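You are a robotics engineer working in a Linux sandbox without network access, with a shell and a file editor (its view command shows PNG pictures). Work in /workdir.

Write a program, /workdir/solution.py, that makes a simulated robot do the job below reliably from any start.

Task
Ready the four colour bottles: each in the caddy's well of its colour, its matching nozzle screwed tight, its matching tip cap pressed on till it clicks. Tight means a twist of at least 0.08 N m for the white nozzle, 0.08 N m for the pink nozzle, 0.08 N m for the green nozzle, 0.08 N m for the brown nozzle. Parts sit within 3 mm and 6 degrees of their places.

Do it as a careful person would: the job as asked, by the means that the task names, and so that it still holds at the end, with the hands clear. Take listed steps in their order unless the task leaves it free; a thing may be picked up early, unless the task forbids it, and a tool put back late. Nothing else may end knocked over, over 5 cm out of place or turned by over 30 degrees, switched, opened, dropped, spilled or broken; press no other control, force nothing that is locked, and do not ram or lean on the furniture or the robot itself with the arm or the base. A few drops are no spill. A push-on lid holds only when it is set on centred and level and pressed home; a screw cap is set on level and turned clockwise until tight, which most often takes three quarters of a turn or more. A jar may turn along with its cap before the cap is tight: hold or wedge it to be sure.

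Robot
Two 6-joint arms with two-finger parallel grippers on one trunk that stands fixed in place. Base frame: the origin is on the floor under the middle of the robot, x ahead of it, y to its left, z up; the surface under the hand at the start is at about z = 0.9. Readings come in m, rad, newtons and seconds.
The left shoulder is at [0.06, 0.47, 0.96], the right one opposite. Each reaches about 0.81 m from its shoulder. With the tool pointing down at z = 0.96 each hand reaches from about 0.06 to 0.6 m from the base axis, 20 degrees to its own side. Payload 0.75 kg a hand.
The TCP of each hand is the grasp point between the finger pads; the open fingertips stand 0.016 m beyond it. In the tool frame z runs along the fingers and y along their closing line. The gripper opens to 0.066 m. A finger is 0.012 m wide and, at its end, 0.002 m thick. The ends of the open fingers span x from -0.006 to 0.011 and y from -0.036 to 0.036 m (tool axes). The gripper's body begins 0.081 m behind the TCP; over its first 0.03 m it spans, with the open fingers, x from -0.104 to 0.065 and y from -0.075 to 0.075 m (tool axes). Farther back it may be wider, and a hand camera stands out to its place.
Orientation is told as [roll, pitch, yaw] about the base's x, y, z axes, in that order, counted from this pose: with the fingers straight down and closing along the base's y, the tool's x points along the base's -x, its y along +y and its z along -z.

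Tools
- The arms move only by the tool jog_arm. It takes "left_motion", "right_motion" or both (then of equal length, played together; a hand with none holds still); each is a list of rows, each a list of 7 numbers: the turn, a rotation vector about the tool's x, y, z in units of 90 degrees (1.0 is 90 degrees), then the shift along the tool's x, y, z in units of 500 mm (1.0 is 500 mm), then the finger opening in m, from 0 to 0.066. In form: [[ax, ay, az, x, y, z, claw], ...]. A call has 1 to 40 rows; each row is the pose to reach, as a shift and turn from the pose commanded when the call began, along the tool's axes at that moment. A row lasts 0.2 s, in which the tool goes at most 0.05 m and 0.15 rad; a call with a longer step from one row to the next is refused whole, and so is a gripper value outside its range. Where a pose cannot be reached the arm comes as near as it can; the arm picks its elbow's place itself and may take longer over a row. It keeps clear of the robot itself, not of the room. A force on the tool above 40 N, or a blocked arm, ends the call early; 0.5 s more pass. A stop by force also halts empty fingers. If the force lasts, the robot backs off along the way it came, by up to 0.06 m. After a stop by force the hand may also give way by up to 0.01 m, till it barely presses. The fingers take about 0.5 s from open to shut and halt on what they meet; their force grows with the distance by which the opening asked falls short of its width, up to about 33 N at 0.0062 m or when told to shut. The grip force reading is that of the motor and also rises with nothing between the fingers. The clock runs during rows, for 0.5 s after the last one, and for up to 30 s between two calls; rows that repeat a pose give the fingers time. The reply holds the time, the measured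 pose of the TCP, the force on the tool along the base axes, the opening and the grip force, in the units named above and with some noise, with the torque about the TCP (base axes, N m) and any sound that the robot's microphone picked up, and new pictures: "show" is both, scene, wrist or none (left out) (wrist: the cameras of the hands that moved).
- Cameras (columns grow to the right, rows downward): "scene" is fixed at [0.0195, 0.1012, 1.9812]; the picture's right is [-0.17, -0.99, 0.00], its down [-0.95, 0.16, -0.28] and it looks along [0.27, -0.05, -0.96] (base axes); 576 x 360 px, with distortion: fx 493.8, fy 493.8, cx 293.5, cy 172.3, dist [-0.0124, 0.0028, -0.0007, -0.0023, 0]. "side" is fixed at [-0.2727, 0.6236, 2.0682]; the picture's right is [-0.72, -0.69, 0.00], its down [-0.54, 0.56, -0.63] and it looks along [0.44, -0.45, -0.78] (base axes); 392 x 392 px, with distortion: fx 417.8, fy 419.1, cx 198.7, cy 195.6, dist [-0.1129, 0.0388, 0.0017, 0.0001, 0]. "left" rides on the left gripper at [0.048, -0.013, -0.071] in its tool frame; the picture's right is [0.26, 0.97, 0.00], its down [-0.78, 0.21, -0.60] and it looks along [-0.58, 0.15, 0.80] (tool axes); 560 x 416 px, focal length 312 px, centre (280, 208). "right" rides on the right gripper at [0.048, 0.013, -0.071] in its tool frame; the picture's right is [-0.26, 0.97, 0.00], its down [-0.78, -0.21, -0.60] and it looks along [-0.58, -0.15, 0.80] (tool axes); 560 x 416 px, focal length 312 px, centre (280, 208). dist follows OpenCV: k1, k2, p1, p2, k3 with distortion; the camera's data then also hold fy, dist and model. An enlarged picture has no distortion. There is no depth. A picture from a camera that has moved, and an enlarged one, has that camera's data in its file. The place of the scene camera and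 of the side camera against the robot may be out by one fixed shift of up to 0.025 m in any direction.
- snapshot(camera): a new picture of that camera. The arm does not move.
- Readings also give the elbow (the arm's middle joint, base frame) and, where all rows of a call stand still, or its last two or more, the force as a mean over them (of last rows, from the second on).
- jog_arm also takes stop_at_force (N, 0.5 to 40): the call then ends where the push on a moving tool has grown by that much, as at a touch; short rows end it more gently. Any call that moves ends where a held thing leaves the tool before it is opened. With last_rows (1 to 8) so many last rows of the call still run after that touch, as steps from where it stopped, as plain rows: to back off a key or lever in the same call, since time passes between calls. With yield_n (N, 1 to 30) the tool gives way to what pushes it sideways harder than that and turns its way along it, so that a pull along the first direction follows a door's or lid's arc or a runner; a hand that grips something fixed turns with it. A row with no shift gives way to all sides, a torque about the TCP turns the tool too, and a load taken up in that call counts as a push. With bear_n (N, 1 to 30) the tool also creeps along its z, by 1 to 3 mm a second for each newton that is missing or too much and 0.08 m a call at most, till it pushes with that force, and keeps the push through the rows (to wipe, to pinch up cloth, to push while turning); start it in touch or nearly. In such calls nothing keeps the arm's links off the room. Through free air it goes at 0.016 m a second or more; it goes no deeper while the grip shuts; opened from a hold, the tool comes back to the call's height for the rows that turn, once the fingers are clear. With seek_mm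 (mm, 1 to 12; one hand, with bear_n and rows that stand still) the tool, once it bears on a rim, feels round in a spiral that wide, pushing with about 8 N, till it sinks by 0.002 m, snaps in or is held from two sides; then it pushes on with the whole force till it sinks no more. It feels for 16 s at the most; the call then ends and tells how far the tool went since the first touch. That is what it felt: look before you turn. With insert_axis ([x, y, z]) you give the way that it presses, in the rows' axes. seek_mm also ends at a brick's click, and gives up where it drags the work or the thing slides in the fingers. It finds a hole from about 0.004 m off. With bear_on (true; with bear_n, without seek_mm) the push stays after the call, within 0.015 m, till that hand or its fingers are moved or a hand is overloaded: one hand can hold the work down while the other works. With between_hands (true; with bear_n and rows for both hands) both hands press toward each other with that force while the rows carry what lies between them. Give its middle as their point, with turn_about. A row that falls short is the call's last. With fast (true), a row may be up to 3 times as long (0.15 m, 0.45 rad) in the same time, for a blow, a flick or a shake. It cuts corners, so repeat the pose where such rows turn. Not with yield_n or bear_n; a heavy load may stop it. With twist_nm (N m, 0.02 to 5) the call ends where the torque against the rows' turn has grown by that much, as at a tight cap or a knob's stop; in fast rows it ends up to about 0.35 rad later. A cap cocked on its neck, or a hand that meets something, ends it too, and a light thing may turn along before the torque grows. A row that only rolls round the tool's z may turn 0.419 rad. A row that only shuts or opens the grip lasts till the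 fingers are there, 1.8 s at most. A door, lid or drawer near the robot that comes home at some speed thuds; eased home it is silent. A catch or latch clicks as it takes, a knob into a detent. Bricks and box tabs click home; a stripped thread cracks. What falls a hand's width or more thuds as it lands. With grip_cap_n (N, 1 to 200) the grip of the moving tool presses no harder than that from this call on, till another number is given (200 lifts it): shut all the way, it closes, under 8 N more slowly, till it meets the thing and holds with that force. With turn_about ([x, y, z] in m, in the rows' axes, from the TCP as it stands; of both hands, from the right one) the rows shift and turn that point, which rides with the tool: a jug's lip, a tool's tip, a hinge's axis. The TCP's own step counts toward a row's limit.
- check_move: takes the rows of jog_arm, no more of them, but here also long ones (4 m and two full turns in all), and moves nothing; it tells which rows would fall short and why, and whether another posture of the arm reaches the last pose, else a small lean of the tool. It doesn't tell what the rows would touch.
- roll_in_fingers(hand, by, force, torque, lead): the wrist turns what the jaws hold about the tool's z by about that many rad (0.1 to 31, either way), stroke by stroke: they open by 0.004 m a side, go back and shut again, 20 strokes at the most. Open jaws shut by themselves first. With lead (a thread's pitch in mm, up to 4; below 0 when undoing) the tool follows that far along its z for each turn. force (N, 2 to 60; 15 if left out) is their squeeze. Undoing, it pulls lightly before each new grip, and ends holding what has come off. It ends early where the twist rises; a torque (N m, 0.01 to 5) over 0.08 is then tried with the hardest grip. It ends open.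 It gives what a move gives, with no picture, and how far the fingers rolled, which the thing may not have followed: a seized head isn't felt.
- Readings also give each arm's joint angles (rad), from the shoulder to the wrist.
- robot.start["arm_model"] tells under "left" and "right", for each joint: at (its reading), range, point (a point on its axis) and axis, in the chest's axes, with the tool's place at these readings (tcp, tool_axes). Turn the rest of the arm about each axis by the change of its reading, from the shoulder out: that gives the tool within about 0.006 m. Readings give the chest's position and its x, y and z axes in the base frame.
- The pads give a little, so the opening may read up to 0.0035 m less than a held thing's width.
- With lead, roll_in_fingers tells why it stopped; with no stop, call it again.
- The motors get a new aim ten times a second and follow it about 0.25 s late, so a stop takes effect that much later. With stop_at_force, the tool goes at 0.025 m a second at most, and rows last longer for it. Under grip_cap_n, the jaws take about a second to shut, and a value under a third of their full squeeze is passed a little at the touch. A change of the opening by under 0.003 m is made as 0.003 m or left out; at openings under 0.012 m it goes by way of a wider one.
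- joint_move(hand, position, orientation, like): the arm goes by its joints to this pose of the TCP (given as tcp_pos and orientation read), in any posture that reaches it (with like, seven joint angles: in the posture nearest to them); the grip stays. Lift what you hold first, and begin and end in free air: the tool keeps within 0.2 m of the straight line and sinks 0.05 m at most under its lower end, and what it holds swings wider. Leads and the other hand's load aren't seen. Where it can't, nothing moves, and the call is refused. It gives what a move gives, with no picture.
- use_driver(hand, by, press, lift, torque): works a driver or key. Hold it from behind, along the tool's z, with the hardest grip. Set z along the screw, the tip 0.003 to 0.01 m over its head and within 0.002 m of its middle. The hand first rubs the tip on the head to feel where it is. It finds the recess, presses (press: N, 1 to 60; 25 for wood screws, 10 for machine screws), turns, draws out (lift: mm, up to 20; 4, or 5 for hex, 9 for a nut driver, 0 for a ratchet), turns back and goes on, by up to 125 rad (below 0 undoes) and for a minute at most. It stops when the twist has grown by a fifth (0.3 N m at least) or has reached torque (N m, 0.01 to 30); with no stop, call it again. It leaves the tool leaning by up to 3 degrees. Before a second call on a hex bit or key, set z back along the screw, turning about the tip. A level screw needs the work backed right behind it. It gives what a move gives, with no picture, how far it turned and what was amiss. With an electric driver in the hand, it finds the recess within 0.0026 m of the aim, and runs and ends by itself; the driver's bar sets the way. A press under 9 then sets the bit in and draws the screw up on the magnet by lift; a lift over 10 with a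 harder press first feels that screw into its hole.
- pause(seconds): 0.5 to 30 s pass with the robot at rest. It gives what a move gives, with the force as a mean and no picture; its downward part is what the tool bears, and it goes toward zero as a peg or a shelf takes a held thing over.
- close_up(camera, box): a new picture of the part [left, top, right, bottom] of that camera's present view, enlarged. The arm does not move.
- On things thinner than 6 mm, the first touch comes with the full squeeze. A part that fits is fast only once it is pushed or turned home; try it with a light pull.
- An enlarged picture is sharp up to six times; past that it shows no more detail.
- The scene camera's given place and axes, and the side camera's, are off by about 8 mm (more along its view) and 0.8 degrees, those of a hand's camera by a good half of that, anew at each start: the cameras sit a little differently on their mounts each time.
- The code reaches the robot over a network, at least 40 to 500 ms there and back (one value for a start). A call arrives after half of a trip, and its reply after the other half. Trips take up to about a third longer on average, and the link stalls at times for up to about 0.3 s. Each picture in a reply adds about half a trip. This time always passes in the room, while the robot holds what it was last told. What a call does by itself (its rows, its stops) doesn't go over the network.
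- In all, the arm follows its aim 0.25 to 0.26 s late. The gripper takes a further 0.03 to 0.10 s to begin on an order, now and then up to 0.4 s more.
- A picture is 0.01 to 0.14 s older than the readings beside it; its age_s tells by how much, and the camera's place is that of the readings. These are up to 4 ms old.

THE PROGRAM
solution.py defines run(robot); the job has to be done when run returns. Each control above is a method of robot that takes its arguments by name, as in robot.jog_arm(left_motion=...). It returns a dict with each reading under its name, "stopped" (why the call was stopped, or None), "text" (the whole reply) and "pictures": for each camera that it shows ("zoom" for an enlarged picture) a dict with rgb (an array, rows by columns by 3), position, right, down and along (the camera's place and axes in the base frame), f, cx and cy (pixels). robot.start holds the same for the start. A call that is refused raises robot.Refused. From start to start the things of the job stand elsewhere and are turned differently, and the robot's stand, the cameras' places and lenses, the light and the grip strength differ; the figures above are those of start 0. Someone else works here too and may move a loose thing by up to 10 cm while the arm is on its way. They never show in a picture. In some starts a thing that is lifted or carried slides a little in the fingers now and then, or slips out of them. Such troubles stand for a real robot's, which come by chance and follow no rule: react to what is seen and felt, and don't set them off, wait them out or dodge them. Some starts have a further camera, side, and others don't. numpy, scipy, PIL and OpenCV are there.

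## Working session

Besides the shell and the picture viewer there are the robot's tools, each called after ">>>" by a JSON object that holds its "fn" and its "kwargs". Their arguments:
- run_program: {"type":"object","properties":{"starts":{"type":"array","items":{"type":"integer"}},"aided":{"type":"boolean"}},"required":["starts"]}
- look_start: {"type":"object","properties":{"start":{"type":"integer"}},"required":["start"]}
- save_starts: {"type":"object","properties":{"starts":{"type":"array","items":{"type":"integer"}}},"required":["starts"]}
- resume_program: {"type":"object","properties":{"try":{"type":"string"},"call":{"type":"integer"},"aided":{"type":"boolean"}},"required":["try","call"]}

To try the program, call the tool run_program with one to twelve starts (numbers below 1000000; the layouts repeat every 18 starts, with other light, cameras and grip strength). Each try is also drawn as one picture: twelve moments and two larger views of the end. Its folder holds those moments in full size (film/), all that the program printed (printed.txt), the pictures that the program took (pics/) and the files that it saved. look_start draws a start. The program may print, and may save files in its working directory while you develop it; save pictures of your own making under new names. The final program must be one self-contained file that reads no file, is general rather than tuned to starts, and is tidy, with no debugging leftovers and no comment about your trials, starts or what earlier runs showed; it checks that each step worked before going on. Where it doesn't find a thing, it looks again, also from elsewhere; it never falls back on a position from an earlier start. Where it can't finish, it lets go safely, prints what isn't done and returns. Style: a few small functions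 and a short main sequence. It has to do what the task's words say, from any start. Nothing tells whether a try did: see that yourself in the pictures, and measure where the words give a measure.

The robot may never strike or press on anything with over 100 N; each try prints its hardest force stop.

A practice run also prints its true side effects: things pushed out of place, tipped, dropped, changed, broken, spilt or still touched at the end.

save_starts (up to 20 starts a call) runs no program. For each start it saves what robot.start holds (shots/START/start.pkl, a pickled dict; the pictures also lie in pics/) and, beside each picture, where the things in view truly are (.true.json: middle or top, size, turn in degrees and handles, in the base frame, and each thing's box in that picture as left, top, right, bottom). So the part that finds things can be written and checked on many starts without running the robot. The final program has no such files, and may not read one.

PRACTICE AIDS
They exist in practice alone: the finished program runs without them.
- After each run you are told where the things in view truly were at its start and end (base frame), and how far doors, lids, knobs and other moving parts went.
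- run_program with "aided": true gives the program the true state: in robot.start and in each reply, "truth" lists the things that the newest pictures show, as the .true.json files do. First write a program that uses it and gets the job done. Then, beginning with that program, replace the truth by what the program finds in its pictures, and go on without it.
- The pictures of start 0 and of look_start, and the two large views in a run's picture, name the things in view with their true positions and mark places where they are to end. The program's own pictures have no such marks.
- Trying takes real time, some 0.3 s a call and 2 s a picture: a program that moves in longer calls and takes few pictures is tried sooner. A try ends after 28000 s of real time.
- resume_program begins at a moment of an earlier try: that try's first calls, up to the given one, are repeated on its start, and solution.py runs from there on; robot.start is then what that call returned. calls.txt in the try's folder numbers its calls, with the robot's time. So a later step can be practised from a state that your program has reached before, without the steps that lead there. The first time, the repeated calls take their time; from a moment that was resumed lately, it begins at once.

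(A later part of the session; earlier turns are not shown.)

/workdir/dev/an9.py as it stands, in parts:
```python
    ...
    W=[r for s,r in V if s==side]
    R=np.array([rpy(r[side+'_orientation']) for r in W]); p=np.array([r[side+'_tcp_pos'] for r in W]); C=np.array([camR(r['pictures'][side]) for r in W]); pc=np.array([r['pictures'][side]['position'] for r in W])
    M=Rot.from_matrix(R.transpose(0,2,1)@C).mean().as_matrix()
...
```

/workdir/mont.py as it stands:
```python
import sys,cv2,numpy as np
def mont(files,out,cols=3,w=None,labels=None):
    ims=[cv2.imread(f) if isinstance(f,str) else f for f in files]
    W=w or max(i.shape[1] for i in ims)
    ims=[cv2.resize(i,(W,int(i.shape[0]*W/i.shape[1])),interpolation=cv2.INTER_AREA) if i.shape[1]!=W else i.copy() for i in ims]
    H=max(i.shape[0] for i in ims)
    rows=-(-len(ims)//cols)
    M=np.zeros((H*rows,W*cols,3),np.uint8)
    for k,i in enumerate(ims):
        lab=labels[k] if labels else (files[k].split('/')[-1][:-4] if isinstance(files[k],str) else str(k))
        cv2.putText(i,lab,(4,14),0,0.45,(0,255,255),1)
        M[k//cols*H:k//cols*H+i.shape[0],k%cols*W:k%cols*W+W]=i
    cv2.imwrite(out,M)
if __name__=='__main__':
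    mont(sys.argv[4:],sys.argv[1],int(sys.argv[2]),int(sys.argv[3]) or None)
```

```bash
mkdir -p /workdir/src; cd /workdir; cat > src/a_geometry.py <<'E'
"""Ready four colour bottles: bottles into the caddy, nozzles screwed tight, tip caps clicked on.

Each hand is first calibrated on its own fingers and on the caddy. Things are found by fitting
their shapes to the pictures of the hand cameras, and are looked at again before and after each step.
Lengths are in m, angles in rad, poses are 4 x 4 matrices in the base frame.
"""
import itertools

import cv2
import numpy as np
from numpy.linalg import inv, norm
from scipy.optimize import least_squares
from scipy.spatial.transform import Rotation

X, Y, UP = np.eye(3)
DEG = np.pi / 180
COLOURS = ("white", "pink", "green", "brown")
TABLE = 0.9


class Trouble(Exception):
    """A step did not work out."""


# ---------------------------------------------------------------- geometry

def unit(v):
    return np.asarray(v, float) / norm(v, axis=-1, keepdims=True)


def turn(vector):
    return cv2.Rodrigues(np.asarray(vector, float))[0]


def rotvec(R):
    return Rotation.from_matrix(R).as_rotvec()


def pose(R=np.eye(3), p=(0, 0, 0)):
    T = np.eye(4)
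    T[:3, :3], T[:3, 3] = R, p
    return T


def apply(T, points):
    return np.asarray(points) @ T[:3, :3].T + T[:3, 3]


def shifted(T, by):
    return pose(T[:3, :3], T[:3, 3] + by)


def nudged(T, step):
    """T turned by step[:3] about its own origin and shifted by step[3:]."""
    return pose(turn(step[:3]) @ T[:3, :3], T[:3, 3] + step[3:])


def between(A, B):
    """The step that nudges A into B."""
    return np.r_[rotvec(B[:3, :3] @ A[:3, :3].T), B[:3, 3] - A[:3, 3]]


def angle(a, b):
    return np.arccos(np.clip(unit(a) @ unit(b), -1, 1))


def heading(azimuth):
    return np.array([np.cos(azimuth), np.sin(azimuth), 0])


def frame(axis, p=(0, 0, 0)):
    """A pose whose z is the given axis."""
    z = unit(axis)
    x = unit(np.cross(Y if abs(z[1]) < 0.9 else X, z))
    return pose(np.stack([x, np.cross(z, x), z], 1), p)


def leaning(azimuth, tilt, roll=0.0):
    """Axes of a tool whose fingers lean from straight down toward the azimuth."""
    return turn(UP * azimuth) @ turn(Y * (np.pi - tilt)) @ turn(UP * roll)


# ---------------------------------------------------------------- kinematics

UPPER_ARM, FOREARM, HAND = np.array([0.0596, 0, 0.3]), 0.3, 0.1997
LOWEST = np.array([-3.054, -1.815, 0.035, -3.054, -1.832, -3.054])
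HIGHEST = np.array([3.054, 1.221, 3.106, 3.054, 2.199, 3.054])


def forward(shoulder, q, links=False):
    """The tool's pose at these joint angles; with links, also the elbow and the wrist."""
    upper = turn(UP * q[0]) @ turn(Y * q[1])
    fore = upper @ turn(Y * q[2])
    R = fore @ turn(UP * q[3]) @ turn(Y * q[4]) @ turn(UP * q[5])
    elbow = shoulder + upper @ UPPER_ARM
    wrist = elbow + fore[:, 2] * FOREARM
    T = pose(R, wrist + R[:, 2] * HAND)
    return (T, elbow, wrist) if links else T


def inverse(shoulder, T, like=None, margin=0.0):
    """Joint angles for a pose, with the wrist posture nearest to like; None if out of reach."""
    wrist = T[:3, 3] - T[:3, 2] * HAND - shoulder
    upper, crank = norm(UPPER_ARM), np.arctan2(UPPER_ARM[0], UPPER_ARM[2])
    bend = (wrist @ wrist - upper ** 2 - FOREARM ** 2) / (2 * upper * FOREARM)
    if abs(bend) > 1:
        return None
    bend, swing = np.arccos(bend), np.arctan2(wrist[1], wrist[0])
    lift = (np.arctan2(norm(wrist[:2]), wrist[2]) - crank
            - np.arctan2(FOREARM * np.sin(bend), upper + FOREARM * np.cos(bend)))
    M = (turn(UP * swing) @ turn(Y * (lift + bend + crank))).T @ T[:3, :3]
    ways = [np.array([swing, lift, bend + crank, np.arctan2(s * M[1, 2], s * M[0, 2]),
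                      s * np.arccos(np.clip(M[2, 2], -1, 1)), np.arctan2(s * M[2, 1], -s * M[2, 0])])
            for s in (1, -1)]
    ways = [q for q in ways if (q > LOWEST + margin).all() and (q < HIGHEST - margin).all()]
    return min(ways, key=lambda q: abs(q[3]) if like is None else norm(q - like), default=None)


def sag(shoulder, q):
    """How far the soft joints hang below their command under the arm's own weight."""
    T, elbow, wrist = forward(shoulder, q, links=True)
    ahead = heading(q[0])
    hand = (T[:3, :3] @ [-0.01, 0, 0.08]) * 0.7
    at_elbow = (wrist - elbow) * 1.075 + hand
    at_shoulder = (elbow - shoulder) * 2.0 + at_elbow
    torque = 9.81 * np.cross(hand, -UP)
    roll = unit(wrist - elbow)
    pitch = turn(roll * q[3]) @ np.cross(UP, ahead)
    return np.array([0, 0.030 * at_shoulder @ ahead, 0.034 * at_elbow @ ahead,
                     0.015 * torque @ roll, 0.012 * torque @ pitch, 0])
E
cat > src/b_views.py <<'E'


# ---------------------------------------------------------------- pictures and edge fitting

def camera_pose(picture):
    axes = np.stack([picture["right"], picture["down"], picture["along"]], 1)
    return pose(Rotation.from_matrix(axes).as_matrix(), picture["position"])


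class View:
    """A picture, the pose of its camera, and the pixels that no finger hides."""

    def __init__(self, picture, T):
        self.image = cv2.GaussianBlur(np.asarray(picture["rgb"], np.float32), (0, 0), 0.7)
        self.f, self.centre, self.T = picture["f"], np.array([picture["cx"], picture["cy"]]), T
        self.free = np.ones(self.image.shape[:2], np.float32)
        self.free[:2] = self.free[-2:] = self.free[:, :2] = self.free[:, -2:] = 0

    def project(self, points, T=None):
        T = self.T if T is None else T
        local = (np.asarray(points) - T[:3, 3]) @ T[:3, :3]
        return self.centre + self.f * local[..., :2] / np.maximum(local[..., 2:], 0.005)

    def hit(self, pixel, height):
        """Where the ray through a pixel meets the level plane at this height."""
        ray = self.T[:3, :3] @ np.r_[(np.asarray(pixel) - self.centre) / self.f, 1]
        return self.T[:3, 3] + ray * (height - self.T[2, 3]) / min(ray[2], -1e-6)

    def hide(self, points):
        outline = cv2.convexHull(np.clip(self.project(points), -2e4, 2e4).astype(np.int32))
        cv2.fillConvexPoly(self.free, outline, 0)

    def sees(self, pixels):
        return sample(self.free, pixels) > 0.99

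    def normals(self, points, tangents, T=None):
        pixels = self.project(points, T)
        along = unit(self.project(points + 1e-5 * tangents, T) - pixels + 1e-12)
        return pixels, along[:, ::-1] * [-1, 1]

    def edges(self, pixels, normals, reach):
        """The likeliest colour edge across each outline point: its pixel and its strength."""
        steps = np.arange(-reach - 1, reach + 1.01, 0.5)
        profile = sample(self.image, pixels[:, None] + steps[:, None] * normals[:, None])
        slope, steps = norm(profile[:, 2:] - profile[:, :-2], axis=-1), steps[1:-1]
        before, here, after = slope[:, :-2], slope[:, 1:-1], slope[:, 2:]
        score = np.sqrt(here) * (here >= before) * (here >= after) * np.exp(-0.5 * (steps[1:-1] / reach) ** 2)
        best = np.arange(len(pixels)), score.argmax(1)
        a, b, c = before[best], here[best], after[best]
        offset = steps[1:-1][best[1]] + 0.5 * np.clip(0.5 * (a - c) / np.minimum(a - 2 * b + c, -1e-6), -1, 1)
        found = pixels + offset[:, None] * normals
        return found, b * (score[best] > 0) * self.sees(found)


def sample(image, pixels):
    """The image's values at pixel positions; zero outside it."""
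    flat = np.asarray(pixels, np.float32).reshape(-1, 2) - 0.5
    grid = np.resize(flat, (-(-len(flat) // 512), 512, 2))
    values = cv2.remap(image, grid, None, cv2.INTER_LINEAR).reshape(-1, *image.shape[2:])
    return values[:len(flat)].reshape(*np.shape(pixels)[:-1], *image.shape[2:])


def tones(rgb):
    """Brightness, red against green, and green against blue; the light only shifts these."""
    logs = np.log(np.asarray(rgb, np.float32) + 8)
    return logs @ np.array([[0.17, 2, 0], [0.17, -2, 1.5], [0.17, 0, -1.5]], np.float32)


def solve(residuals, size, scale):
    return least_squares(residuals, np.zeros(size), loss="cauchy", f_scale=scale, x_scale=0.01, max_nfev=8).x


class Trace:
    """Outline points of a shape, and the edges found for them in one view."""

    def __init__(self, view, points, pixels, normals, reach, weakest=4):
        found, strength = view.edges(pixels, normals, reach)
        keep = strength > weakest
        self.view, self.shown = view, int(view.sees(pixels).sum())
        self.points, self.found, self.normals = points[keep], found[keep], normals[keep]

    def misses(self, T, camera=None):
        """Distances in pixels between those edges and the shape at pose T."""
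        return ((self.view.project(apply(T, self.points), camera) - self.found) * self.normals).sum(1)


def trace_edges(view, T, points, tangents, reach, camera=None, weakest=4):
    return Trace(view, points, *view.normals(apply(T, points), tangents @ T[:3, :3].T, camera), reach, weakest)


# ---------------------------------------------------------------- the fingers

FINGER_END = np.array([0.0029, 0, 0.0163])


def finger_edges(opening):
    """Points and directions, in the tool frame, of the straight edges at the ends of both fingers."""
    lines = (([0.0049, 0.0023, 0], [0.2103, 0.4236, -1], np.linspace(0.001, 0.022, 12)),
             ([-0.0049, 0, 0], [-0.3494, 0.097, -1], np.linspace(0.001, 0.04, 16)),
             ([-0.0049, 0, 0], [1, 0, 0], np.linspace(0.0015, 0.0085, 8)))
    points = np.vstack([FINGER_END + Y * opening / 2 + a + np.outer(t, d) for a, d, t in lines])
    tangents = np.vstack([np.tile(d, (len(t), 1)) for a, d, t in lines])
    return np.vstack([points, points * [1, -1, 1]]), np.vstack([tangents, tangents * [1, -1, 1]])


def finger_blocks(opening):
    """Corners, in the tool frame, of blocks that cover the fingers and their knuckles."""
    blade = [(x, y, z) for xs, ys, z in (((-0.0055, 0.0055), (-0.0005, 0.003), 0.0006),
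                                         ((-0.025, 0.018), (0.0048, 0.027), -0.055)) for x in xs for y in ys]
    knuckle = [(x, y, z) for xs, z in (((0, 0.016), -0.036), ((0, 0.028), -0.05), ((-0.03, 0.028), -0.075))
               for x in xs for y in (0.003, 0.04)]
    return [(FINGER_END + Y * opening / 2 + np.array(block)) * [1, side, 1]
            for block in (blade, knuckle) for side in (1, -1)]


def fit_mount(mount, shots):
    """The camera's true pose in the tool frame from (view, opening) pairs, and the share of edges that fit."""
    view, opening = shots[0]
    points, tangents = finger_edges(opening)
    across = 5 * view.normals(points, tangents, mount)[1]
    shifts = np.array(list(itertools.product(np.arange(-0.018, 0.0181, 0.0015), repeat=3)))
    pixels, grey = view.project(points - shifts[:, None], mount), view.image.max(2)
    sides = sample(grey, pixels + across), sample(grey, pixels - across)
    contrast = np.clip(abs(sides[0] - sides[1]), 0, 60) * (np.minimum(*sides) < 80)
    step = np.r_[0, 0, 0, shifts[(contrast.sum(1) - 5e5 * (shifts ** 2).sum(1)).argmax()]]
    for reach in (8, 5, 3, 2):
        traces = [trace_edges(v, np.eye(4), *finger_edges(w), reach, nudged(mount, step), 15) for v, w in shots]

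        def misses(x):
            return np.concatenate([t.misses(np.eye(4), nudged(mount, step + x)) for t in traces])

        step = step + solve(lambda x: np.r_[misses(x), 30 * (step + x)], 6, reach / 4)
    return nudged(mount, step), (abs(misses(np.zeros(6))) < 0.7).sum() / len(points) / len(shots)


# ---------------------------------------------------------------- the caddy

CADDY_SIZE, WELL_RADIUS = np.array([0.288, 0.09, 0.042]), 0.0232
WELLS = {colour: np.array([(k - 1.5) * 0.068, 0.0072, 0]) for k, colour in enumerate(COLOURS)}
LABEL_SIZE, LABEL_SHIFT = (0.048, 0.017), -0.0395 * Y
LABEL_RGB = dict(white=(215, 208, 205), pink=(200, 95, 130), green=(100, 150, 80), brown=(88, 65, 56))


def rectangle(centre, width, depth, step):
    points, tangents = [], []
    for along, out, length, gap in ((X, Y, width, depth), (Y, X, depth, width)):
        count = round(length / step)
        for t, side in itertools.product((np.arange(count) + 0.5) / count - 0.5, (0.5, -0.5)):
            points.append(centre + along * t * length + out * side * gap)
            tangents.append(along)
    return np.array(points), np.array(tangents)


def caddy_edges():
    """Points and directions of the edges on the caddy's top, whose middle is the origin."""
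    ring = np.array([heading(a) for a in np.arange(24) * 15 * DEG])
    lines = [rectangle(np.zeros(3), *CADDY_SIZE[:2], 0.0075)]
    for well in WELLS.values():
        lines += [(well + WELL_RADIUS * ring - 0.002 * UP, np.cross(UP, ring)),
                  rectangle(well + LABEL_SHIFT, *LABEL_SIZE, 0.004)]
    return [np.vstack(part) for part in zip(*lines)]


def caddy_spots():
    """Points on the caddy's top and the tones expected there."""
    spots = [((x, y, 0), (178, 138, 90)) for x in np.linspace(-0.136, 0.136, 5) for y in (-0.03, 0.005, 0.036)]
    for colour, well in WELLS.items():
        spots += [(well + 0.012 * heading(a * DEG), (72, 52, 34)) for a in (30, 150, 270)]
        spots += [(well + LABEL_SHIFT + x * X, LABEL_RGB[colour]) for x in (-0.012, 0.012)]
    return np.array([s[0] for s in spots]), tones([s[1] for s in spots])


CADDY_EDGES, CADDY_SPOTS = caddy_edges(), caddy_spots()


def caddy_pose(x, y, yaw):
    return pose(turn(UP * yaw), (x, y, TABLE + CADDY_SIZE[2]))


def search_caddy(view, middle, span, yaws):
    """The caddy's pose within span of middle at which the colours match best, and the match (0 to 1)."""
    spots, expected = CADDY_SPOTS
    steps = np.arange(-span, span + 1e-6, 0.006)
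    places = np.array([(middle[0] + x, middle[1] + y, 0) for x in steps for y in steps])
    image, best = tones(view.image), (None, -1.0)
    for yaw in yaws:
        pixels = view.project(places[:, None] + apply(caddy_pose(0, 0, yaw), spots))
        seen = view.sees(pixels)[..., None]
        count = seen.sum(1, keepdims=True) + 1e-6
        a, b = ((t - (t * seen).sum(1, keepdims=True) / count) * seen for t in (sample(image, pixels), expected))
        match = (a * b).sum((1, 2)) / np.sqrt((a * a).sum((1, 2)) * (b * b).sum((1, 2)) + 1e-6)
        match *= np.minimum(count.ravel() / (0.7 * len(spots)), 1)
        if match.max() > best[1]:
            best = caddy_pose(*places[match.argmax(), :2], yaw), match.max()
    return best


def trace_caddy(view, caddy):
    """Let the caddy's edges settle on a view whose camera pose is rough; None if they do not fit."""
    for reach in (10, 7, 5, 3, 2, 1.5):
        trace = trace_edges(view, caddy, *CADDY_EDGES, reach)
        if len(trace.points) < 60:
            return None
        caddy = nudged(caddy, solve(lambda x: trace.misses(nudged(caddy, x)), 6, reach / 4))
    good = (abs(trace.misses(caddy)) < 0.6).sum()
    return trace if good > max(120, 0.62 * trace.shown) else None
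E
cat > dev/t1.py <<'E'
import sys,pickle,json,glob,time; sys.path.insert(0,'/workdir')
exec(open('src/a_geometry.py').read()+open('src/b_views.py').read())
from mont import mont
np.set_printoptions(precision=3,suppress=True,linewidth=200)
def truth_of(s):
    th={}
    for f in glob.glob(f'shots/{s}/pics/*.true.json'):
        for t in json.load(open(f))['things']: th[t['name']]=t
    return th
def nominal(side):
    s=1 if side=='right' else -1
    z=unit([-.5767,-.1529*s,.8025]); x=unit(np.cross([-.7757,-.2056*s,-.5966],z))
    return pose(np.stack([x,np.cross(z,x),z],1),[.04804,.01275*s,-.0709])
out=[]
for s in range(18):
    st=pickle.load(open(f'shots/{s}/start.pkl','rb')); T=truth_of(s)['colour caddy']; line=f'{s:2d}'
    for cam in ('scene','side'):
        p=dict(st['pictures'][cam])
        if 'dist' in p:
            K=np.array([[p['f'],0,p['cx']-.5],[0,p['fy'],p['cy']-.5],[0,0,1]]); K2=K.copy(); K2[1,1]=p['f']
            p['rgb']=cv2.undistort(p['rgb'],K,p['dist'],None,K2)
        v=View(p,camera_pose(p)); t=time.time()
        C,m=search_caddy(v,(.4,0),.27,np.arange(0,360,6)*DEG)
        dy=(np.degrees(np.arctan2(C[1,0],C[0,0]))-T['yaw']+180)%360-180
        line+=f" | {cam} {p.get('model')} m={m:.2f} err {(1e3*(C[:2,3]-T['centre'][:2])).round()} {dy:.0f} {time.time()-t:.1f}s"
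    for side in ('left','right'):
        p=st['pictures'][side]; v=View(p,camera_pose(p)); M,sh=fit_mount(nominal(side),[(v,.066)])
        line+=f" | {side[0]} {sh:.2f}"
    print(line)
V=pickle.load(open('runs/005_start0/log.pkl','rb'))
for side in ('right','left'):
    W=[(View(p,np.eye(4)),w) for s,w,p in V if s==side and p['f']<320]
    M,sh=fit_mount(nominal(side),[W[0],W[2]]); print(side,between(nominal(side),M)*1e3,sh)
    for v,w in (W[0],W[2],W[3]):
        v.T=M
        for b in finger_blocks(w): v.hide(b)
        im=(255*(v.image/255)**.55)[:,:,::-1].copy(); im[...,2]+=60*(1-v.free); out.append(im.clip(0,255).astype(np.uint8))
mont(out,'v/a.png',3,420)
E
python3 dev/t1.py
```

```text
 0 | scene radial m=0.97 err [-7. -4.] 0 3.5s | side radial m=0.95 err [-13.  14.] 0 3.3s | l 1.00 | r 1.00
 1 | scene radial m=0.97 err [-14. -12.] 0 3.2s | side radial m=0.70 err [ -2. -18.] 0 3.1s | l 0.88 | r 0.97
 2 | scene radial m=0.89 err [ 9. 15.] -3 3.0s | side radial m=0.73 err [15.  3.] 3 3.1s | l 0.85 | r 0.96
 3 | scene radial m=0.97 err [16. 13.] -3 3.1s | side radial m=0.95 err [ 22. -11.] 3 3.1s | l 0.99 | r 0.99
 4 | scene radial m=0.96 err [-6. -9.] -2 3.1s | side radial m=0.82 err [48. 39.] 4 3.0s | l 0.97 | r 0.99
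 5 | scene radial m=0.92 err [ 3. 40.] -2 3.1s | side radial m=0.95 err [-3. -8.] -2 3.1s | l 1.00 | r 0.97
 6 | scene radial m=0.96 err [-16.  17.] 2 3.1s | side radial m=0.61 err [14. 17.] -4 3.2s | l 0.93 | r 0.96
 7 | scene radial m=0.97 err [-27.   7.] 3 3.2s | side radial m=0.95 err [ -3. -17.] -3 3.1s | l 0.90 | r 0.99
 8 | scene radial m=0.97 err [  2. -12.] -1 3.2s | side radial m=0.76 err [20.  0.] -1 3.1s | l 0.97 | r 0.93
 9 | scene radial m=0.95 err [-13.   5.] -2 3.1s | side radial m=0.96 err [5. 5.] -2 3.2s | l 0.92 | r 0.89
10 | scene radial m=0.97 err [-12.   0.] -4 3.0s | side radial m=0.66 err [ 0. 24.] 2 3.1s | l 1.00 | r 0.97
11 | scene radial m=0.92 err [ 4. 21.] -2 3.1s | side radial m=0.42 err [  94. -225.] 64 3.1s | l 1.00 | r 1.00
12 | scene radial m=0.97 err [  3. -28.] 1 3.3s | side radial m=0.85 err [ -3. -16.] 1 3.1s | l 0.92 | r 1.00
13 | scene radial m=0.97 err [ 2. -1.] 0 3.1s | side radial m=0.91 err [-10.  -1.] 0 3.1s | l 0.71 | r 1.00
14 | scene radial m=0.97 err [10.  6.] 2 3.1s | side radial m=0.92 err [ 16. -12.] 2 3.0s | l 1.00 | r 0.99
15 | scene radial m=0.98 err [3. 3.] -2 3.0s | side radial m=0.37 err [-9. 15.] 46 3.1s | l 0.97 | r 0.96
16 | scene radial m=0.97 err [-11.  -3.] 2 3.2s | side radial m=0.62 err [-179. -207.] -172 3.1s | l 1.00 | r 0.99
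17 | scene radial m=0.59 err [ 17. -20.] 1 3.2s | side radial m=0.95 err [-7.  4.] 1 3.1s | l 0.96 | r 0.92
right [ 3.866 10.508 -0.089  3.442  2.594 -3.902] 1.0
left [  3.521 -10.861   0.057  -7.442   1.245   8.175] 0.9722222222222222
```

View /workdir/v/a.png

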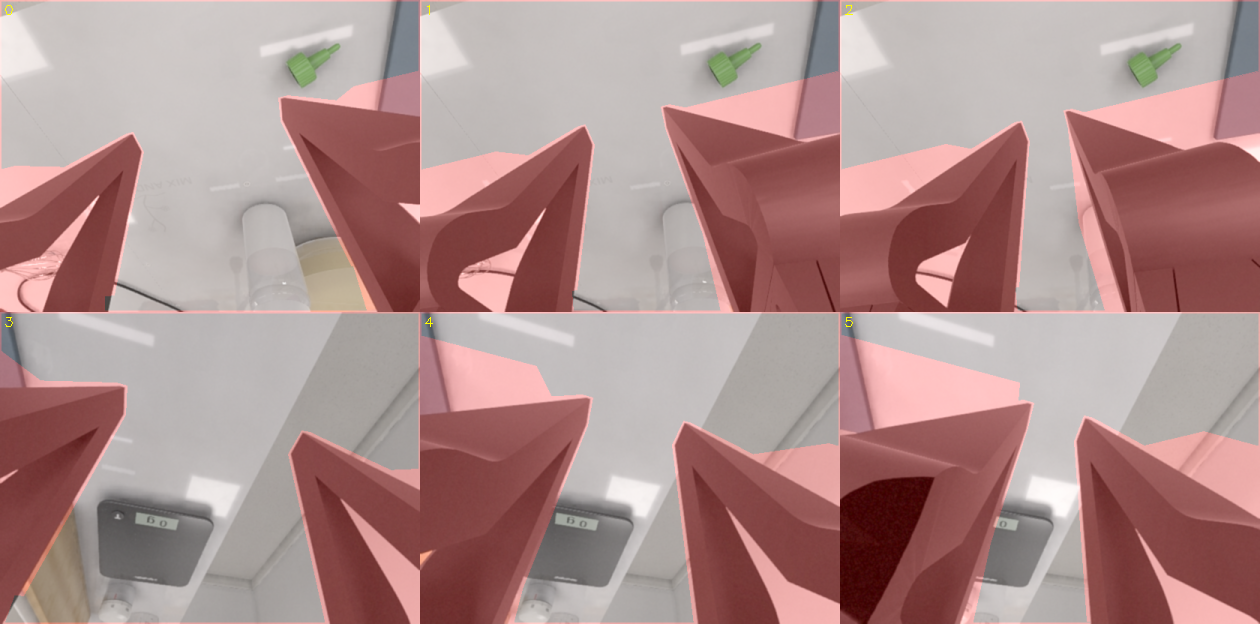

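```bash
cd /workdir; python3 - <<'E'
s=open('src/b_views.py').read()
old=s[s.index('    def hide(self, points):'):s.index('    def sees(self')]
new='''    def hide(self, points, where=True):
        """Mark what lies behind the hull of these points as hidden."""
        covered = np.zeros(self.free.shape, np.uint8)
        cv2.fillConvexPoly(covered, cv2.convexHull(np.clip(self.project(points), -2e4, 2e4).astype(np.int32)), 1)
        self.free[(covered > 0) & where] = 0

'''
s=s.replace(old,new)
old=s[s.index('def finger_blocks'):s.index('def fit_mount')]
new='''def hide_fingers(view, tool, opening):
    """Hide the blades by their shape, and the knuckles by their blackness."""
    blade = [(x, y, z) for xs, ys, z in (((-0.0055, 0.0055), (-0.0005, 0.003), 0.0006),
                                         ((-0.025, 0.018), (0.0048, 0.027), -0.055)) for x in xs for y in ys]
    knuckle = [(x, y, z) for x in (-0.02, 0.03) for y in (0.003, 0.05) for z in (-0.036, -0.075)]
    black = (view.image.max(2) < 85) & (np.ptp(view.image, axis=2) < 13)
    black = cv2.dilate(cv2.morphologyEx(black.astype(np.uint8), cv2.MORPH_OPEN, np.ones((5, 5))), np.ones((7, 7)))
    for side, (block, where) in itertools.product((1, -1), ((blade, True), (knuckle, black > 0))):
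        view.hide(apply(tool, (FINGER_END + Y * opening / 2 + np.array(block)) * [1, side, 1]), where)


'''
s=s.replace(old,new)
open('src/b_views.py','w').write(s)
E
cat > src/c_arm.py <<'E'


# ---------------------------------------------------------------- an arm

OPEN = 0.066
FRICTION = np.array([0.004, 0.008, 0.008, 0.003, 0.003, 0.003])


class Arm:
    """One arm: its calibration, where its tool truly is, and its moves."""

    def __init__(self, robot, side):
        self.robot, self.side, self.sign = robot, side, 1 if side == "right" else -1
        self.shoulder = np.add(robot.start["chest position"], robot.start["arm_model"][side]["point"][1])
        self.signs = np.array([self.sign, 1, 1, self.sign, 1, self.sign])
        look = unit([-0.5767, -0.1529 * self.sign, 0.8025])
        right = unit(np.cross([-0.7757, -0.2056 * self.sign, -0.5966], look))
        self.listed_mount = pose(np.stack([right, np.cross(look, right), look], 1),
                                 [0.04804, 0.01275 * self.sign, -0.0709])
        self.mount, self.offsets, self.biases = self.listed_mount, np.zeros(6), []
        self.lead, self.held, self.heard = np.zeros(6), None, ""
        self.read(robot.start)
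        self.opening = self.width
        self.aim = forward(self.shoulder, self.joints - sag(self.shoulder, self.joints))

    def read(self, reply):
        self.reply, value = reply, lambda name: np.array(reply[f"{self.side}_{name}"])
        self.joints = value("joint angles")[[0, 1, 3, 4, 5, 6]] * self.signs
        self.width, self.force = float(value("gripper_width")), value("wrist_force")
        self.reading = pose(Rotation.from_euler("xyz", value("orientation")).as_matrix() @ np.diag([-1, 1, -1]),
                            value("tcp_pos"))
        if self.side in reply.get("pictures", {}):
            self.biases.append(between(self.reading, self.tool_of(reply["pictures"][self.side])))
        if self.biases:
            self.reading = nudged(self.reading, np.mean(self.biases, 0))
        return reply

    def tool_of(self, picture):
        return camera_pose(picture) @ inv(self.listed_mount)

    def corrected(self, reading, joints, offsets):
        return forward(self.shoulder, joints + offsets) @ inv(forward(self.shoulder, joints)) @ reading

    @property
    def tool(self):
        return self.corrected(self.reading, self.joints, self.offsets)

    def reach(self, T, like=None, margin=0.0):
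        return inverse(self.shoulder, T, like, margin)

    def command(self, T, like):
        """The joint angles to ask for so that the tool truly comes to T."""
        q = self.reach(T, like + self.offsets)
        if q is None:
            raise Trouble(f"the {self.side} arm cannot reach {T[:3, 3].round(3)}")
        return q - self.offsets - sag(self.shoulder, q)

    def send(self, aims, **options):
        """Jog through commanded poses."""
        for start in range(0, len(aims), 14):
            steps = [inv(self.aim) @ T for T in aims[start:start + 14]]
            rows = [[*rotvec(S[:3, :3]) / (90 * DEG), *S[:3, 3] / 0.5, self.opening] for S in steps]
            self.read(self.robot.jog_arm(**{self.side + "_motion": np.array(rows).tolist()}, **options))
            self.aim = self.aim @ steps[-1]
            if self.reply["stopped"]:
                self.aim = forward(self.shoulder, self.joints - sag(self.shoulder, self.joints))
                return False
        return True

    def glide(self, goal, step=0.035, **options):
        """Move in a straight line, leading each joint by its friction."""
        start, like, aims = self.tool, self.joints, []
        way = between(start, goal)
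        count = int(max(norm(way[:3]) / 0.11, norm(way[3:]) / step)) + 1
        last = self.command(start, like)
        for k in range(1, count + 1):
            like = self.command(nudged(start, way * k / count), like)
            self.lead = np.clip(self.lead + 4 * (like - last), -FRICTION, FRICTION)
            aims.append(forward(self.shoulder, like + self.lead))
            last = like
        return self.send(aims, **options)

    def jump(self, goal, like=None):
        """Go by the joints, through free air."""
        q = self.command(goal, self.joints if like is None else like)
        self.aim = forward(self.shoulder, q)
        orientation = Rotation.from_matrix(self.aim[:3, :3] @ np.diag([-1, 1, -1])).as_euler("xyz")
        self.read(self.robot.joint_move(hand=self.side, position=self.aim[:3, 3].tolist(),
                                        orientation=orientation.tolist(),
                                        like=np.insert(q * self.signs, 2, 0).tolist()))

    def grip(self, opening, **options):
        self.opening = opening
        self.send([self.aim] * 2, **options)

    def view(self, picture):
        tool = self.corrected(self.tool_of(picture), self.joints, self.offsets)
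        view = View(picture, tool @ self.mount)
        hide_fingers(view, tool, self.width)
        view.arm, view.reading, view.joints = self, self.tool_of(picture), self.joints
        return view

    def look(self):
        return self.view(self.robot.snapshot(camera=self.side)["pictures"][self.side])
E
cat > src/d_calib.py <<'E'


# ---------------------------------------------------------------- calibration

def measure_mount(arm):
    """Find the camera's true place on the hand from pictures of the fingers at two openings."""
    shots = []
    for opening in (0.036, OPEN):
        arm.grip(opening, show="wrist")
        shots.append((View(arm.reply["pictures"][arm.side], np.eye(4)), arm.width))
    arm.mount, share = fit_mount(arm.listed_mount, shots[::-1])
    return share > 0.75


def adjust(arms, traces, caddy):
    """Fit the joint offsets, the mounts and the caddy's place to all edges seen; returns the caddy's pose."""
    mounts, offsets = [a.mount for a in arms], [a.offsets for a in arms]

    def unpack(x):
        return ([o + x[3 + 12 * k:9 + 12 * k] for k, o in enumerate(offsets)],
                [nudged(m, x[9 + 12 * k:15 + 12 * k]) for k, m in enumerate(mounts)],
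                nudged(caddy, np.r_[0, 0, x[:3], 0]))

    def misses(x):
        new_offsets, new_mounts, place = unpack(x)
        found = []
        for t in traces:
            k = arms.index(t.view.arm)
            found.append(t.misses(place, arms[k].corrected(t.view.reading, t.view.joints, new_offsets[k])
                                  @ new_mounts[k]))
        return found

    def residuals(x):
        drift = [between(a.fingers_mount, m) * np.repeat([3000, 15000], 3) for a, m in zip(arms, unpack(x)[1])]
        loose = [o * [120, 240, 240, 40, 40, 40] for o in unpack(x)[0]]
        return np.concatenate(misses(x) + drift + loose + [x[:3] * 20])

    x = least_squares(residuals, np.zeros(3 + 12 * len(arms)), x_scale=0.01, max_nfev=6).x
    new_offsets, new_mounts, place = unpack(x)
    for arm, o, m in zip(arms, new_offsets, new_mounts):
        arm.offsets, arm.mount = o, m
    return place, [np.sqrt(np.mean(m ** 2)) for m in misses(x)]


def inliers(trace, caddy):
    """Keep the edges of a trace that agree with one pose of the caddy."""
    settled = nudged(caddy, least_squares(lambda x: trace.misses(nudged(caddy, x)), np.zeros(6),
                                          loss="soft_l1", f_scale=0.3, x_scale=0.01).x)
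    keep = abs(trace.misses(settled)) < 0.6
    trace.points, trace.found, trace.normals = trace.points[keep], trace.found[keep], trace.normals[keep]
    return trace


def yaw_of(T):
    return np.arctan2(T[1, 0], T[0, 0])


def calibrate(arms, caddy):
    traces = []
    for arm in arms:
        arm.fingers_mount = arm.mount
    for arm in arms:
        count = 0
        for off, tilt, roll, back in ((-10, 10, 0, 0.17), (25, 20, 0, 0.2), (-35, 25, 60, 0.19), (20, 30, 140, 0.16),
                                     (-20, 45, 150, 0.2), (10, 20, -70, 0.22), (-25, 30, -130, 0.2)):
            target = caddy[:3, 3] - 0.03 * arm.sign * Y
            R = leaning(np.arctan2(*(target - arm.shoulder)[1::-1]) + arm.sign * off * DEG, tilt * DEG,
                        arm.sign * roll * DEG)
            ray = R @ arm.mount[:3, :3] @ unit([0, -0.22, 1])
            T = pose(R, target + ray * back / ray[2] * 1.3 - R @ arm.mount[:3, 3])
            q = arm.reach(T, margin=0.15)
            while q is None or q[2] < 0.6 or T[0, 3] > target[0]:
                T = shifted(T, 0.01 * unit((arm.shoulder - T[:3, 3]) * [1, 1, 0]))
                q = arm.reach(T, margin=0.15)
            arm.jump(T, q)
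            view = arm.look()
            guess, match = search_caddy(view, caddy[:3, 3], 0.07 if count < 2 else 0.012,
                                        yaw_of(caddy) + np.arange(-9, 10, 3) * DEG)
            trace = trace_caddy(view, guess)
            if trace:
                traces.append(inliers(trace, guess))
                count += 1
                caddy, fits = adjust(arms, traces, caddy)
            log("calib", arm.side, T[:3, 3].round(2), q.round(1), round(match, 2), trace and len(trace.points), np.round(fits, 2))
        arm.jump(pose(leaning(0, 0), [0.27, -0.47 * arm.sign, 1.15]))
    return caddy
E
cat > dev/head.py <<'E'


import pickle, time, os, sys
np.set_printoptions(precision=4, suppress=True, linewidth=220)
_LOG = []
def log(*a):
    with open('log.txt', 'a') as f: print(*a, file=f)
def truth(r): return {t['name']: t for t in r.get('truth', [])}
def save_state(name, arms, **more):
    pickle.dump(([{k: v for k, v in a.__dict__.items() if k in ('mount', 'offsets', 'biases', 'aim', 'opening', 'lead', 'fingers_mount', 'trim')} for a in arms], more), open(name, 'wb'))
def load_state(name, arms):
    A, more = pickle.load(open(name, 'rb'))
    for a, d in zip(arms, A): a.__dict__.update(d); a.read(a.robot.start)
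    return more
def extra(r):
    return ' | '.join(l for l in r['text'].split('\n') if not l.startswith(('left_', 'right_', 'chest', 't:', 'left joints', 'right joints')))
E
cat > build.sh <<'E'
#!/bin/bash
# build.sh experiment.py : library + development helpers + the experiment
cd /workdir; cat src/[a-y]_*.py dev/head.py "$1" > solution.py; python3 -m py_compile solution.py
E
chmod +x build.sh; cat > dev/e1.py <<'E'
def setup(robot):
    arms = [Arm(robot, 'right'), Arm(robot, 'left')]
    for a in arms[::-1]:
        a.jump(pose(leaning(0, 0), [0.27, -0.47 * a.sign, 1.15]))
        log('mount', measure_mount(a), between(a.listed_mount, a.mount) * 1e3)
    p = robot.snapshot(camera='scene')['pictures']['scene']
    caddy, m = search_caddy(View(p, camera_pose(p)), (.4, 0), .27, np.arange(0, 360, 6) * DEG)
    caddy = calibrate(arms, caddy)
    log('caddy', caddy[:3, 3], yaw_of(caddy) / DEG, truth(robot.start).get('colour caddy'))
    for a in arms: log(a.offsets / DEG, between(a.fingers_mount, a.mount) * 1e3)
    return arms, caddy
def run(robot):
    t0 = time.time()
    arms, caddy = setup(robot)
    save_state('state.pkl', arms, caddy=caddy)
    log('time', time.time() - t0)
    A = arms[0]
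    G = pose(leaning(50 * DEG, 45 * DEG), [.36, -.05, 1.06])
    A.jump(G)
    def e(tag): log(tag, (between(G, A.tool) * 1e3).round(1))
    e('jump')
    for k in range(5): A.send([A.aim]); e('same')
    for k in range(5): A.glide(G); e('glide')
    for k in range(8): G = shifted(G, -.003 * UP); A.glide(G); e('down')
    for k in range(6): G = shifted(G, np.random.normal(0, .002, 3)); A.glide(G); e('rand')
E
./build.sh dev/e1.py
```

```text
(no output)
```

>>> {"fn": "run_program", "kwargs": {"starts": [0], "aided": true}}

```text
start 0: the program ran to its end; ended at 80 s after 62 calls; force stops 0; side effects: none; picture: runs/007_start0/film.png
truly, at the start (base frame, m): colour caddy middle [0.389, -0.008, 0.921], turned -96.0 degrees; white squeeze bottle middle [0.4, 0.24, 0.967], turned -100.0 degrees; pink squeeze bottle middle [0.31, 0.24, 0.967], turned -92.0 degrees; green squeeze bottle middle [0.33, 0.321, 0.967], turned -7.0 degrees; brown squeeze bottle middle [0.4, 0.33, 0.967], turned -76.0 degrees; white nozzle middle [0.395, -0.31, 0.93], turned -90.0 degrees; pink nozzle middle [0.247, -0.298, 0.911], turned -168.0 degrees; green nozzle middle [0.324, -0.461, 0.915], turned 114.0 degrees; brown nozzle middle [0.387, -0.26, 0.93], turned -90.0 degrees; white tip cap middle [0.343, -0.282, 0.914], turned -55.0 degrees; pink tip cap middle [0.265, -0.093, 0.906], turned 117.0 degrees; green tip cap middle [0.478, -0.271, 0.906], turned 74.0 degrees; brown tip cap middle [0.315, -0.31, 0.917], turned -90.0 degrees; nozzle board middle [0.355, -0.285, 0.907], turned -90.0 degrees; digital scale tare button middle [0.544, 0.48, 0.919], slid to -0.0 (shut 0.0, open 0.002); bottle board middle [0.355, 0.285, 0.904], turned -90.0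 degrees
truly, at the end (base frame, m): colour caddy middle [0.389, -0.008, 0.921], turned -96.0 degrees; white squeeze bottle middle [0.4, 0.24, 0.967], turned -100.0 degrees; pink squeeze bottle middle [0.31, 0.24, 0.967], turned -92.0 degrees; green squeeze bottle middle [0.33, 0.321, 0.967], turned -7.0 degrees; brown squeeze bottle middle [0.4, 0.33, 0.967], turned -76.0 degrees; white nozzle middle [0.395, -0.31, 0.93], turned -90.0 degrees; pink nozzle middle [0.247, -0.298, 0.911], turned -168.0 degrees; green nozzle middle [0.324, -0.461, 0.915], turned 114.0 degrees; brown nozzle middle [0.387, -0.26, 0.93], turned -90.0 degrees; white tip cap middle [0.343, -0.282, 0.914], turned -55.0 degrees; pink tip cap middle [0.265, -0.093, 0.906], turned 117.0 degrees; green tip cap middle [0.478, -0.271, 0.906], turned 74.0 degrees; brown tip cap middle [0.315, -0.31, 0.917], turned -90.0 degrees; colour bottle leaflet middle [0.585, 0.013, 1.033], turned -89.0 degrees; nozzle board middle [0.355, -0.285, 0.907], turned -90.0 degrees; bottle board middle [0.355, 0.285, 0.904], turned -90.0 degrees
truly, parts that move: digital scale tare button slides from 0 (shut) to 2 (open) mm: -0 at the start, -0 to -0 on the way, -0 at the end
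```

```bash
cd /workdir; cat $(ls -d runs/* | tail -1)/log.txt; tail -3 $(ls -d runs/* | tail -1)/calls.txt
```

```text
mount True [ 5.2668 -9.2437  0.7661 -7.4951  1.3911  8.012 ]
mount True [ 4.5843 10.1312  0.7968  3.4646  2.715  -3.8953]
calib right [ 0.31 -0.09  1.1 ] [ 1.   0.3  1.1 -0.   1.6  0.2] 0.97 238 [0.19]
calib right [ 0.33 -0.2   1.15] [ 0.7 -0.1  1.4  0.2  1.5 -0.7] 0.96 311 [0.21 0.24]
calib right [ 0.28 -0.01  1.13] [ 1.3  0.4  0.8 -0.4  1.6  2. ] 0.97 256 [0.23 0.26 0.27]
calib right [ 0.37 -0.07  1.06] [0.8 0.2 1.4 0.2 1.1 1.9] 0.98 216 [0.23 0.26 0.26 0.35]
calib right [ 0.31 -0.08  1.11] [ 1.2 -0.   1.6 -0.5  0.9 -2.9] 0.97 295 [0.24 0.27 0.24 0.35 0.22]
calib right [ 0.39 -0.21  1.17] [ 0.6  0.1  1.2  0.2  1.6 -1.7] 0.96 320 [0.21 0.31 0.22 0.34 0.21 0.26]
calib right [ 0.36 -0.13  1.13] [ 1.   0.   1.4 -0.3  1.2 -1.8] 0.97 293 [0.25 0.32 0.24 0.35 0.23 0.32 0.33]
calib left [0.32 0.07 1.11] [-1.   0.3  1.   0.   1.7 -0.3] 0.96 264 [0.25 0.32 0.24 0.35 0.23 0.32 0.33 0.25]
calib left [0.33 0.2  1.16] [-0.7 -0.1  1.4 -0.2  1.6  0.7] 0.97 315 [0.26 0.32 0.24 0.35 0.23 0.34 0.34 0.31 0.3 ]
calib left [ 0.25 -0.01  1.14] [-1.3  0.5  0.7  0.4  1.7 -2. ] 0.98 240 [0.25 0.32 0.24 0.35 0.23 0.32 0.33 0.42 0.39 0.32]
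calib left [0.37 0.04 1.08] [-0.9  0.3  1.3 -0.2  1.1 -2. ] 0.96 218 [0.25 0.32 0.24 0.35 0.23 0.33 0.33 0.48 0.32 0.3  0.34]
calib left [0.31 0.05 1.13] [-1.2  0.   1.5  0.5  1.   2.9] 0.97 291 [0.27 0.32 0.24 0.35 0.23 0.34 0.35 0.65 0.35 0.38 0.61 0.62]
calib left [0.4  0.21 1.18] [-0.6  0.1  1.1 -0.2  1.6  1.7] 0.96 318 [0.27 0.32 0.24 0.35 0.23 0.34 0.35 0.63 0.37 0.4  0.63 0.59 0.35]
calib left [0.37 0.12 1.14] [-1.   0.1  1.3  0.2  1.3  1.8] 0.97 302 [0.27 0.32 0.24 0.35 0.23 0.34 0.35 0.71 0.38 0.39 0.7  0.53 0.35 0.37]
caddy [ 0.3951 -0.0109  0.942 ] -95.93904975360604 {'name': 'colour caddy', 'centre': [0.389, -0.008, 0.921], 'size': [0.288, 0.09, 0.042], 'yaw': -96.0, 'tilt': 0, 'foot_top_z': [0.9, 0.942]}
[ 0.2956  0.2897 -0.4262 -2.1708 -0.6309 -0.859 ] [-0.2426  1.8237 -0.0638  0.1849  0.0922 -0.0014]
[-0.1725 -0.0317  0.3404 -0.2215 -3.0551 -0.5434] [-0.2438  2.3877  0.1702  0.2508 -0.2012 -0.0383]
time 59.09569001197815
jump [ 1.1  0.4 -1.  -1.6 -3.6  1.8]
same [ 1.1  0.4 -1.  -1.5 -3.4  1.9]
same [ 2.6 -1.  -1.  -1.3 -3.3  2.1]
same [ 2.6 -1.  -1.  -1.3 -3.1  2.3]
same [ 3.  -0.5 -0.3 -1.1 -3.   2.4]
same [ 3.5  0.  -1.7 -0.9 -2.9  2.6]
glide [10.2 -3.2 -1.2  0.2 -0.1  2.6]
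glide [11.1 -2.2  2.2 -0.3  0.3  2.6]
glide [11.1 -2.2  2.2 -0.3  0.4  2.7]
glide [11.1 -2.2  2.2 -0.1  0.4  2.8]
glide [11.1 -2.2  2.2 -0.1  0.4  2.9]
down [ 4.6 -4.7  0.2 -0.1 -1.1  1.8]
down [ 5.4 -5.4  0.5 -0.2 -0.7  2.6]
down [ 5.5 -5.3  0.9 -0.4 -0.5  2.2]
down [ 5.5 -5.2  2.2 -0.4 -0.4  2.9]
down [ 5.5 -5.1  2.6 -0.3 -0.1  2.7]
down [ 5.5 -5.   5.1 -0.9 -0.5  2.2]
down [ 5.6 -4.9  3.5 -0.6 -0.4  2. ]
down [ 5.7 -4.8  3.8 -0.8  0.   2.8]
rand [ 1.1 -0.7  3.5 -1.4 -1.6  1.5]
rand [ 5.2  2.5 -3.  -0.3  0.6 -2.1]
rand [11.1 -1.3 -1.5 -0.9  0.8  2.8]
rand [ 1.8 -1.2  1.2 -0.7  0.  -0.7]
rand [-3.  -3.6  4.1 -0.4 -1.   0.8]
rand [ 1.2 -1.8  2.2 -0.5 -1.   1. ]
60 78.1 s jog_arm
61 79.0 s jog_arm
62 80.0 s jog_arm
```

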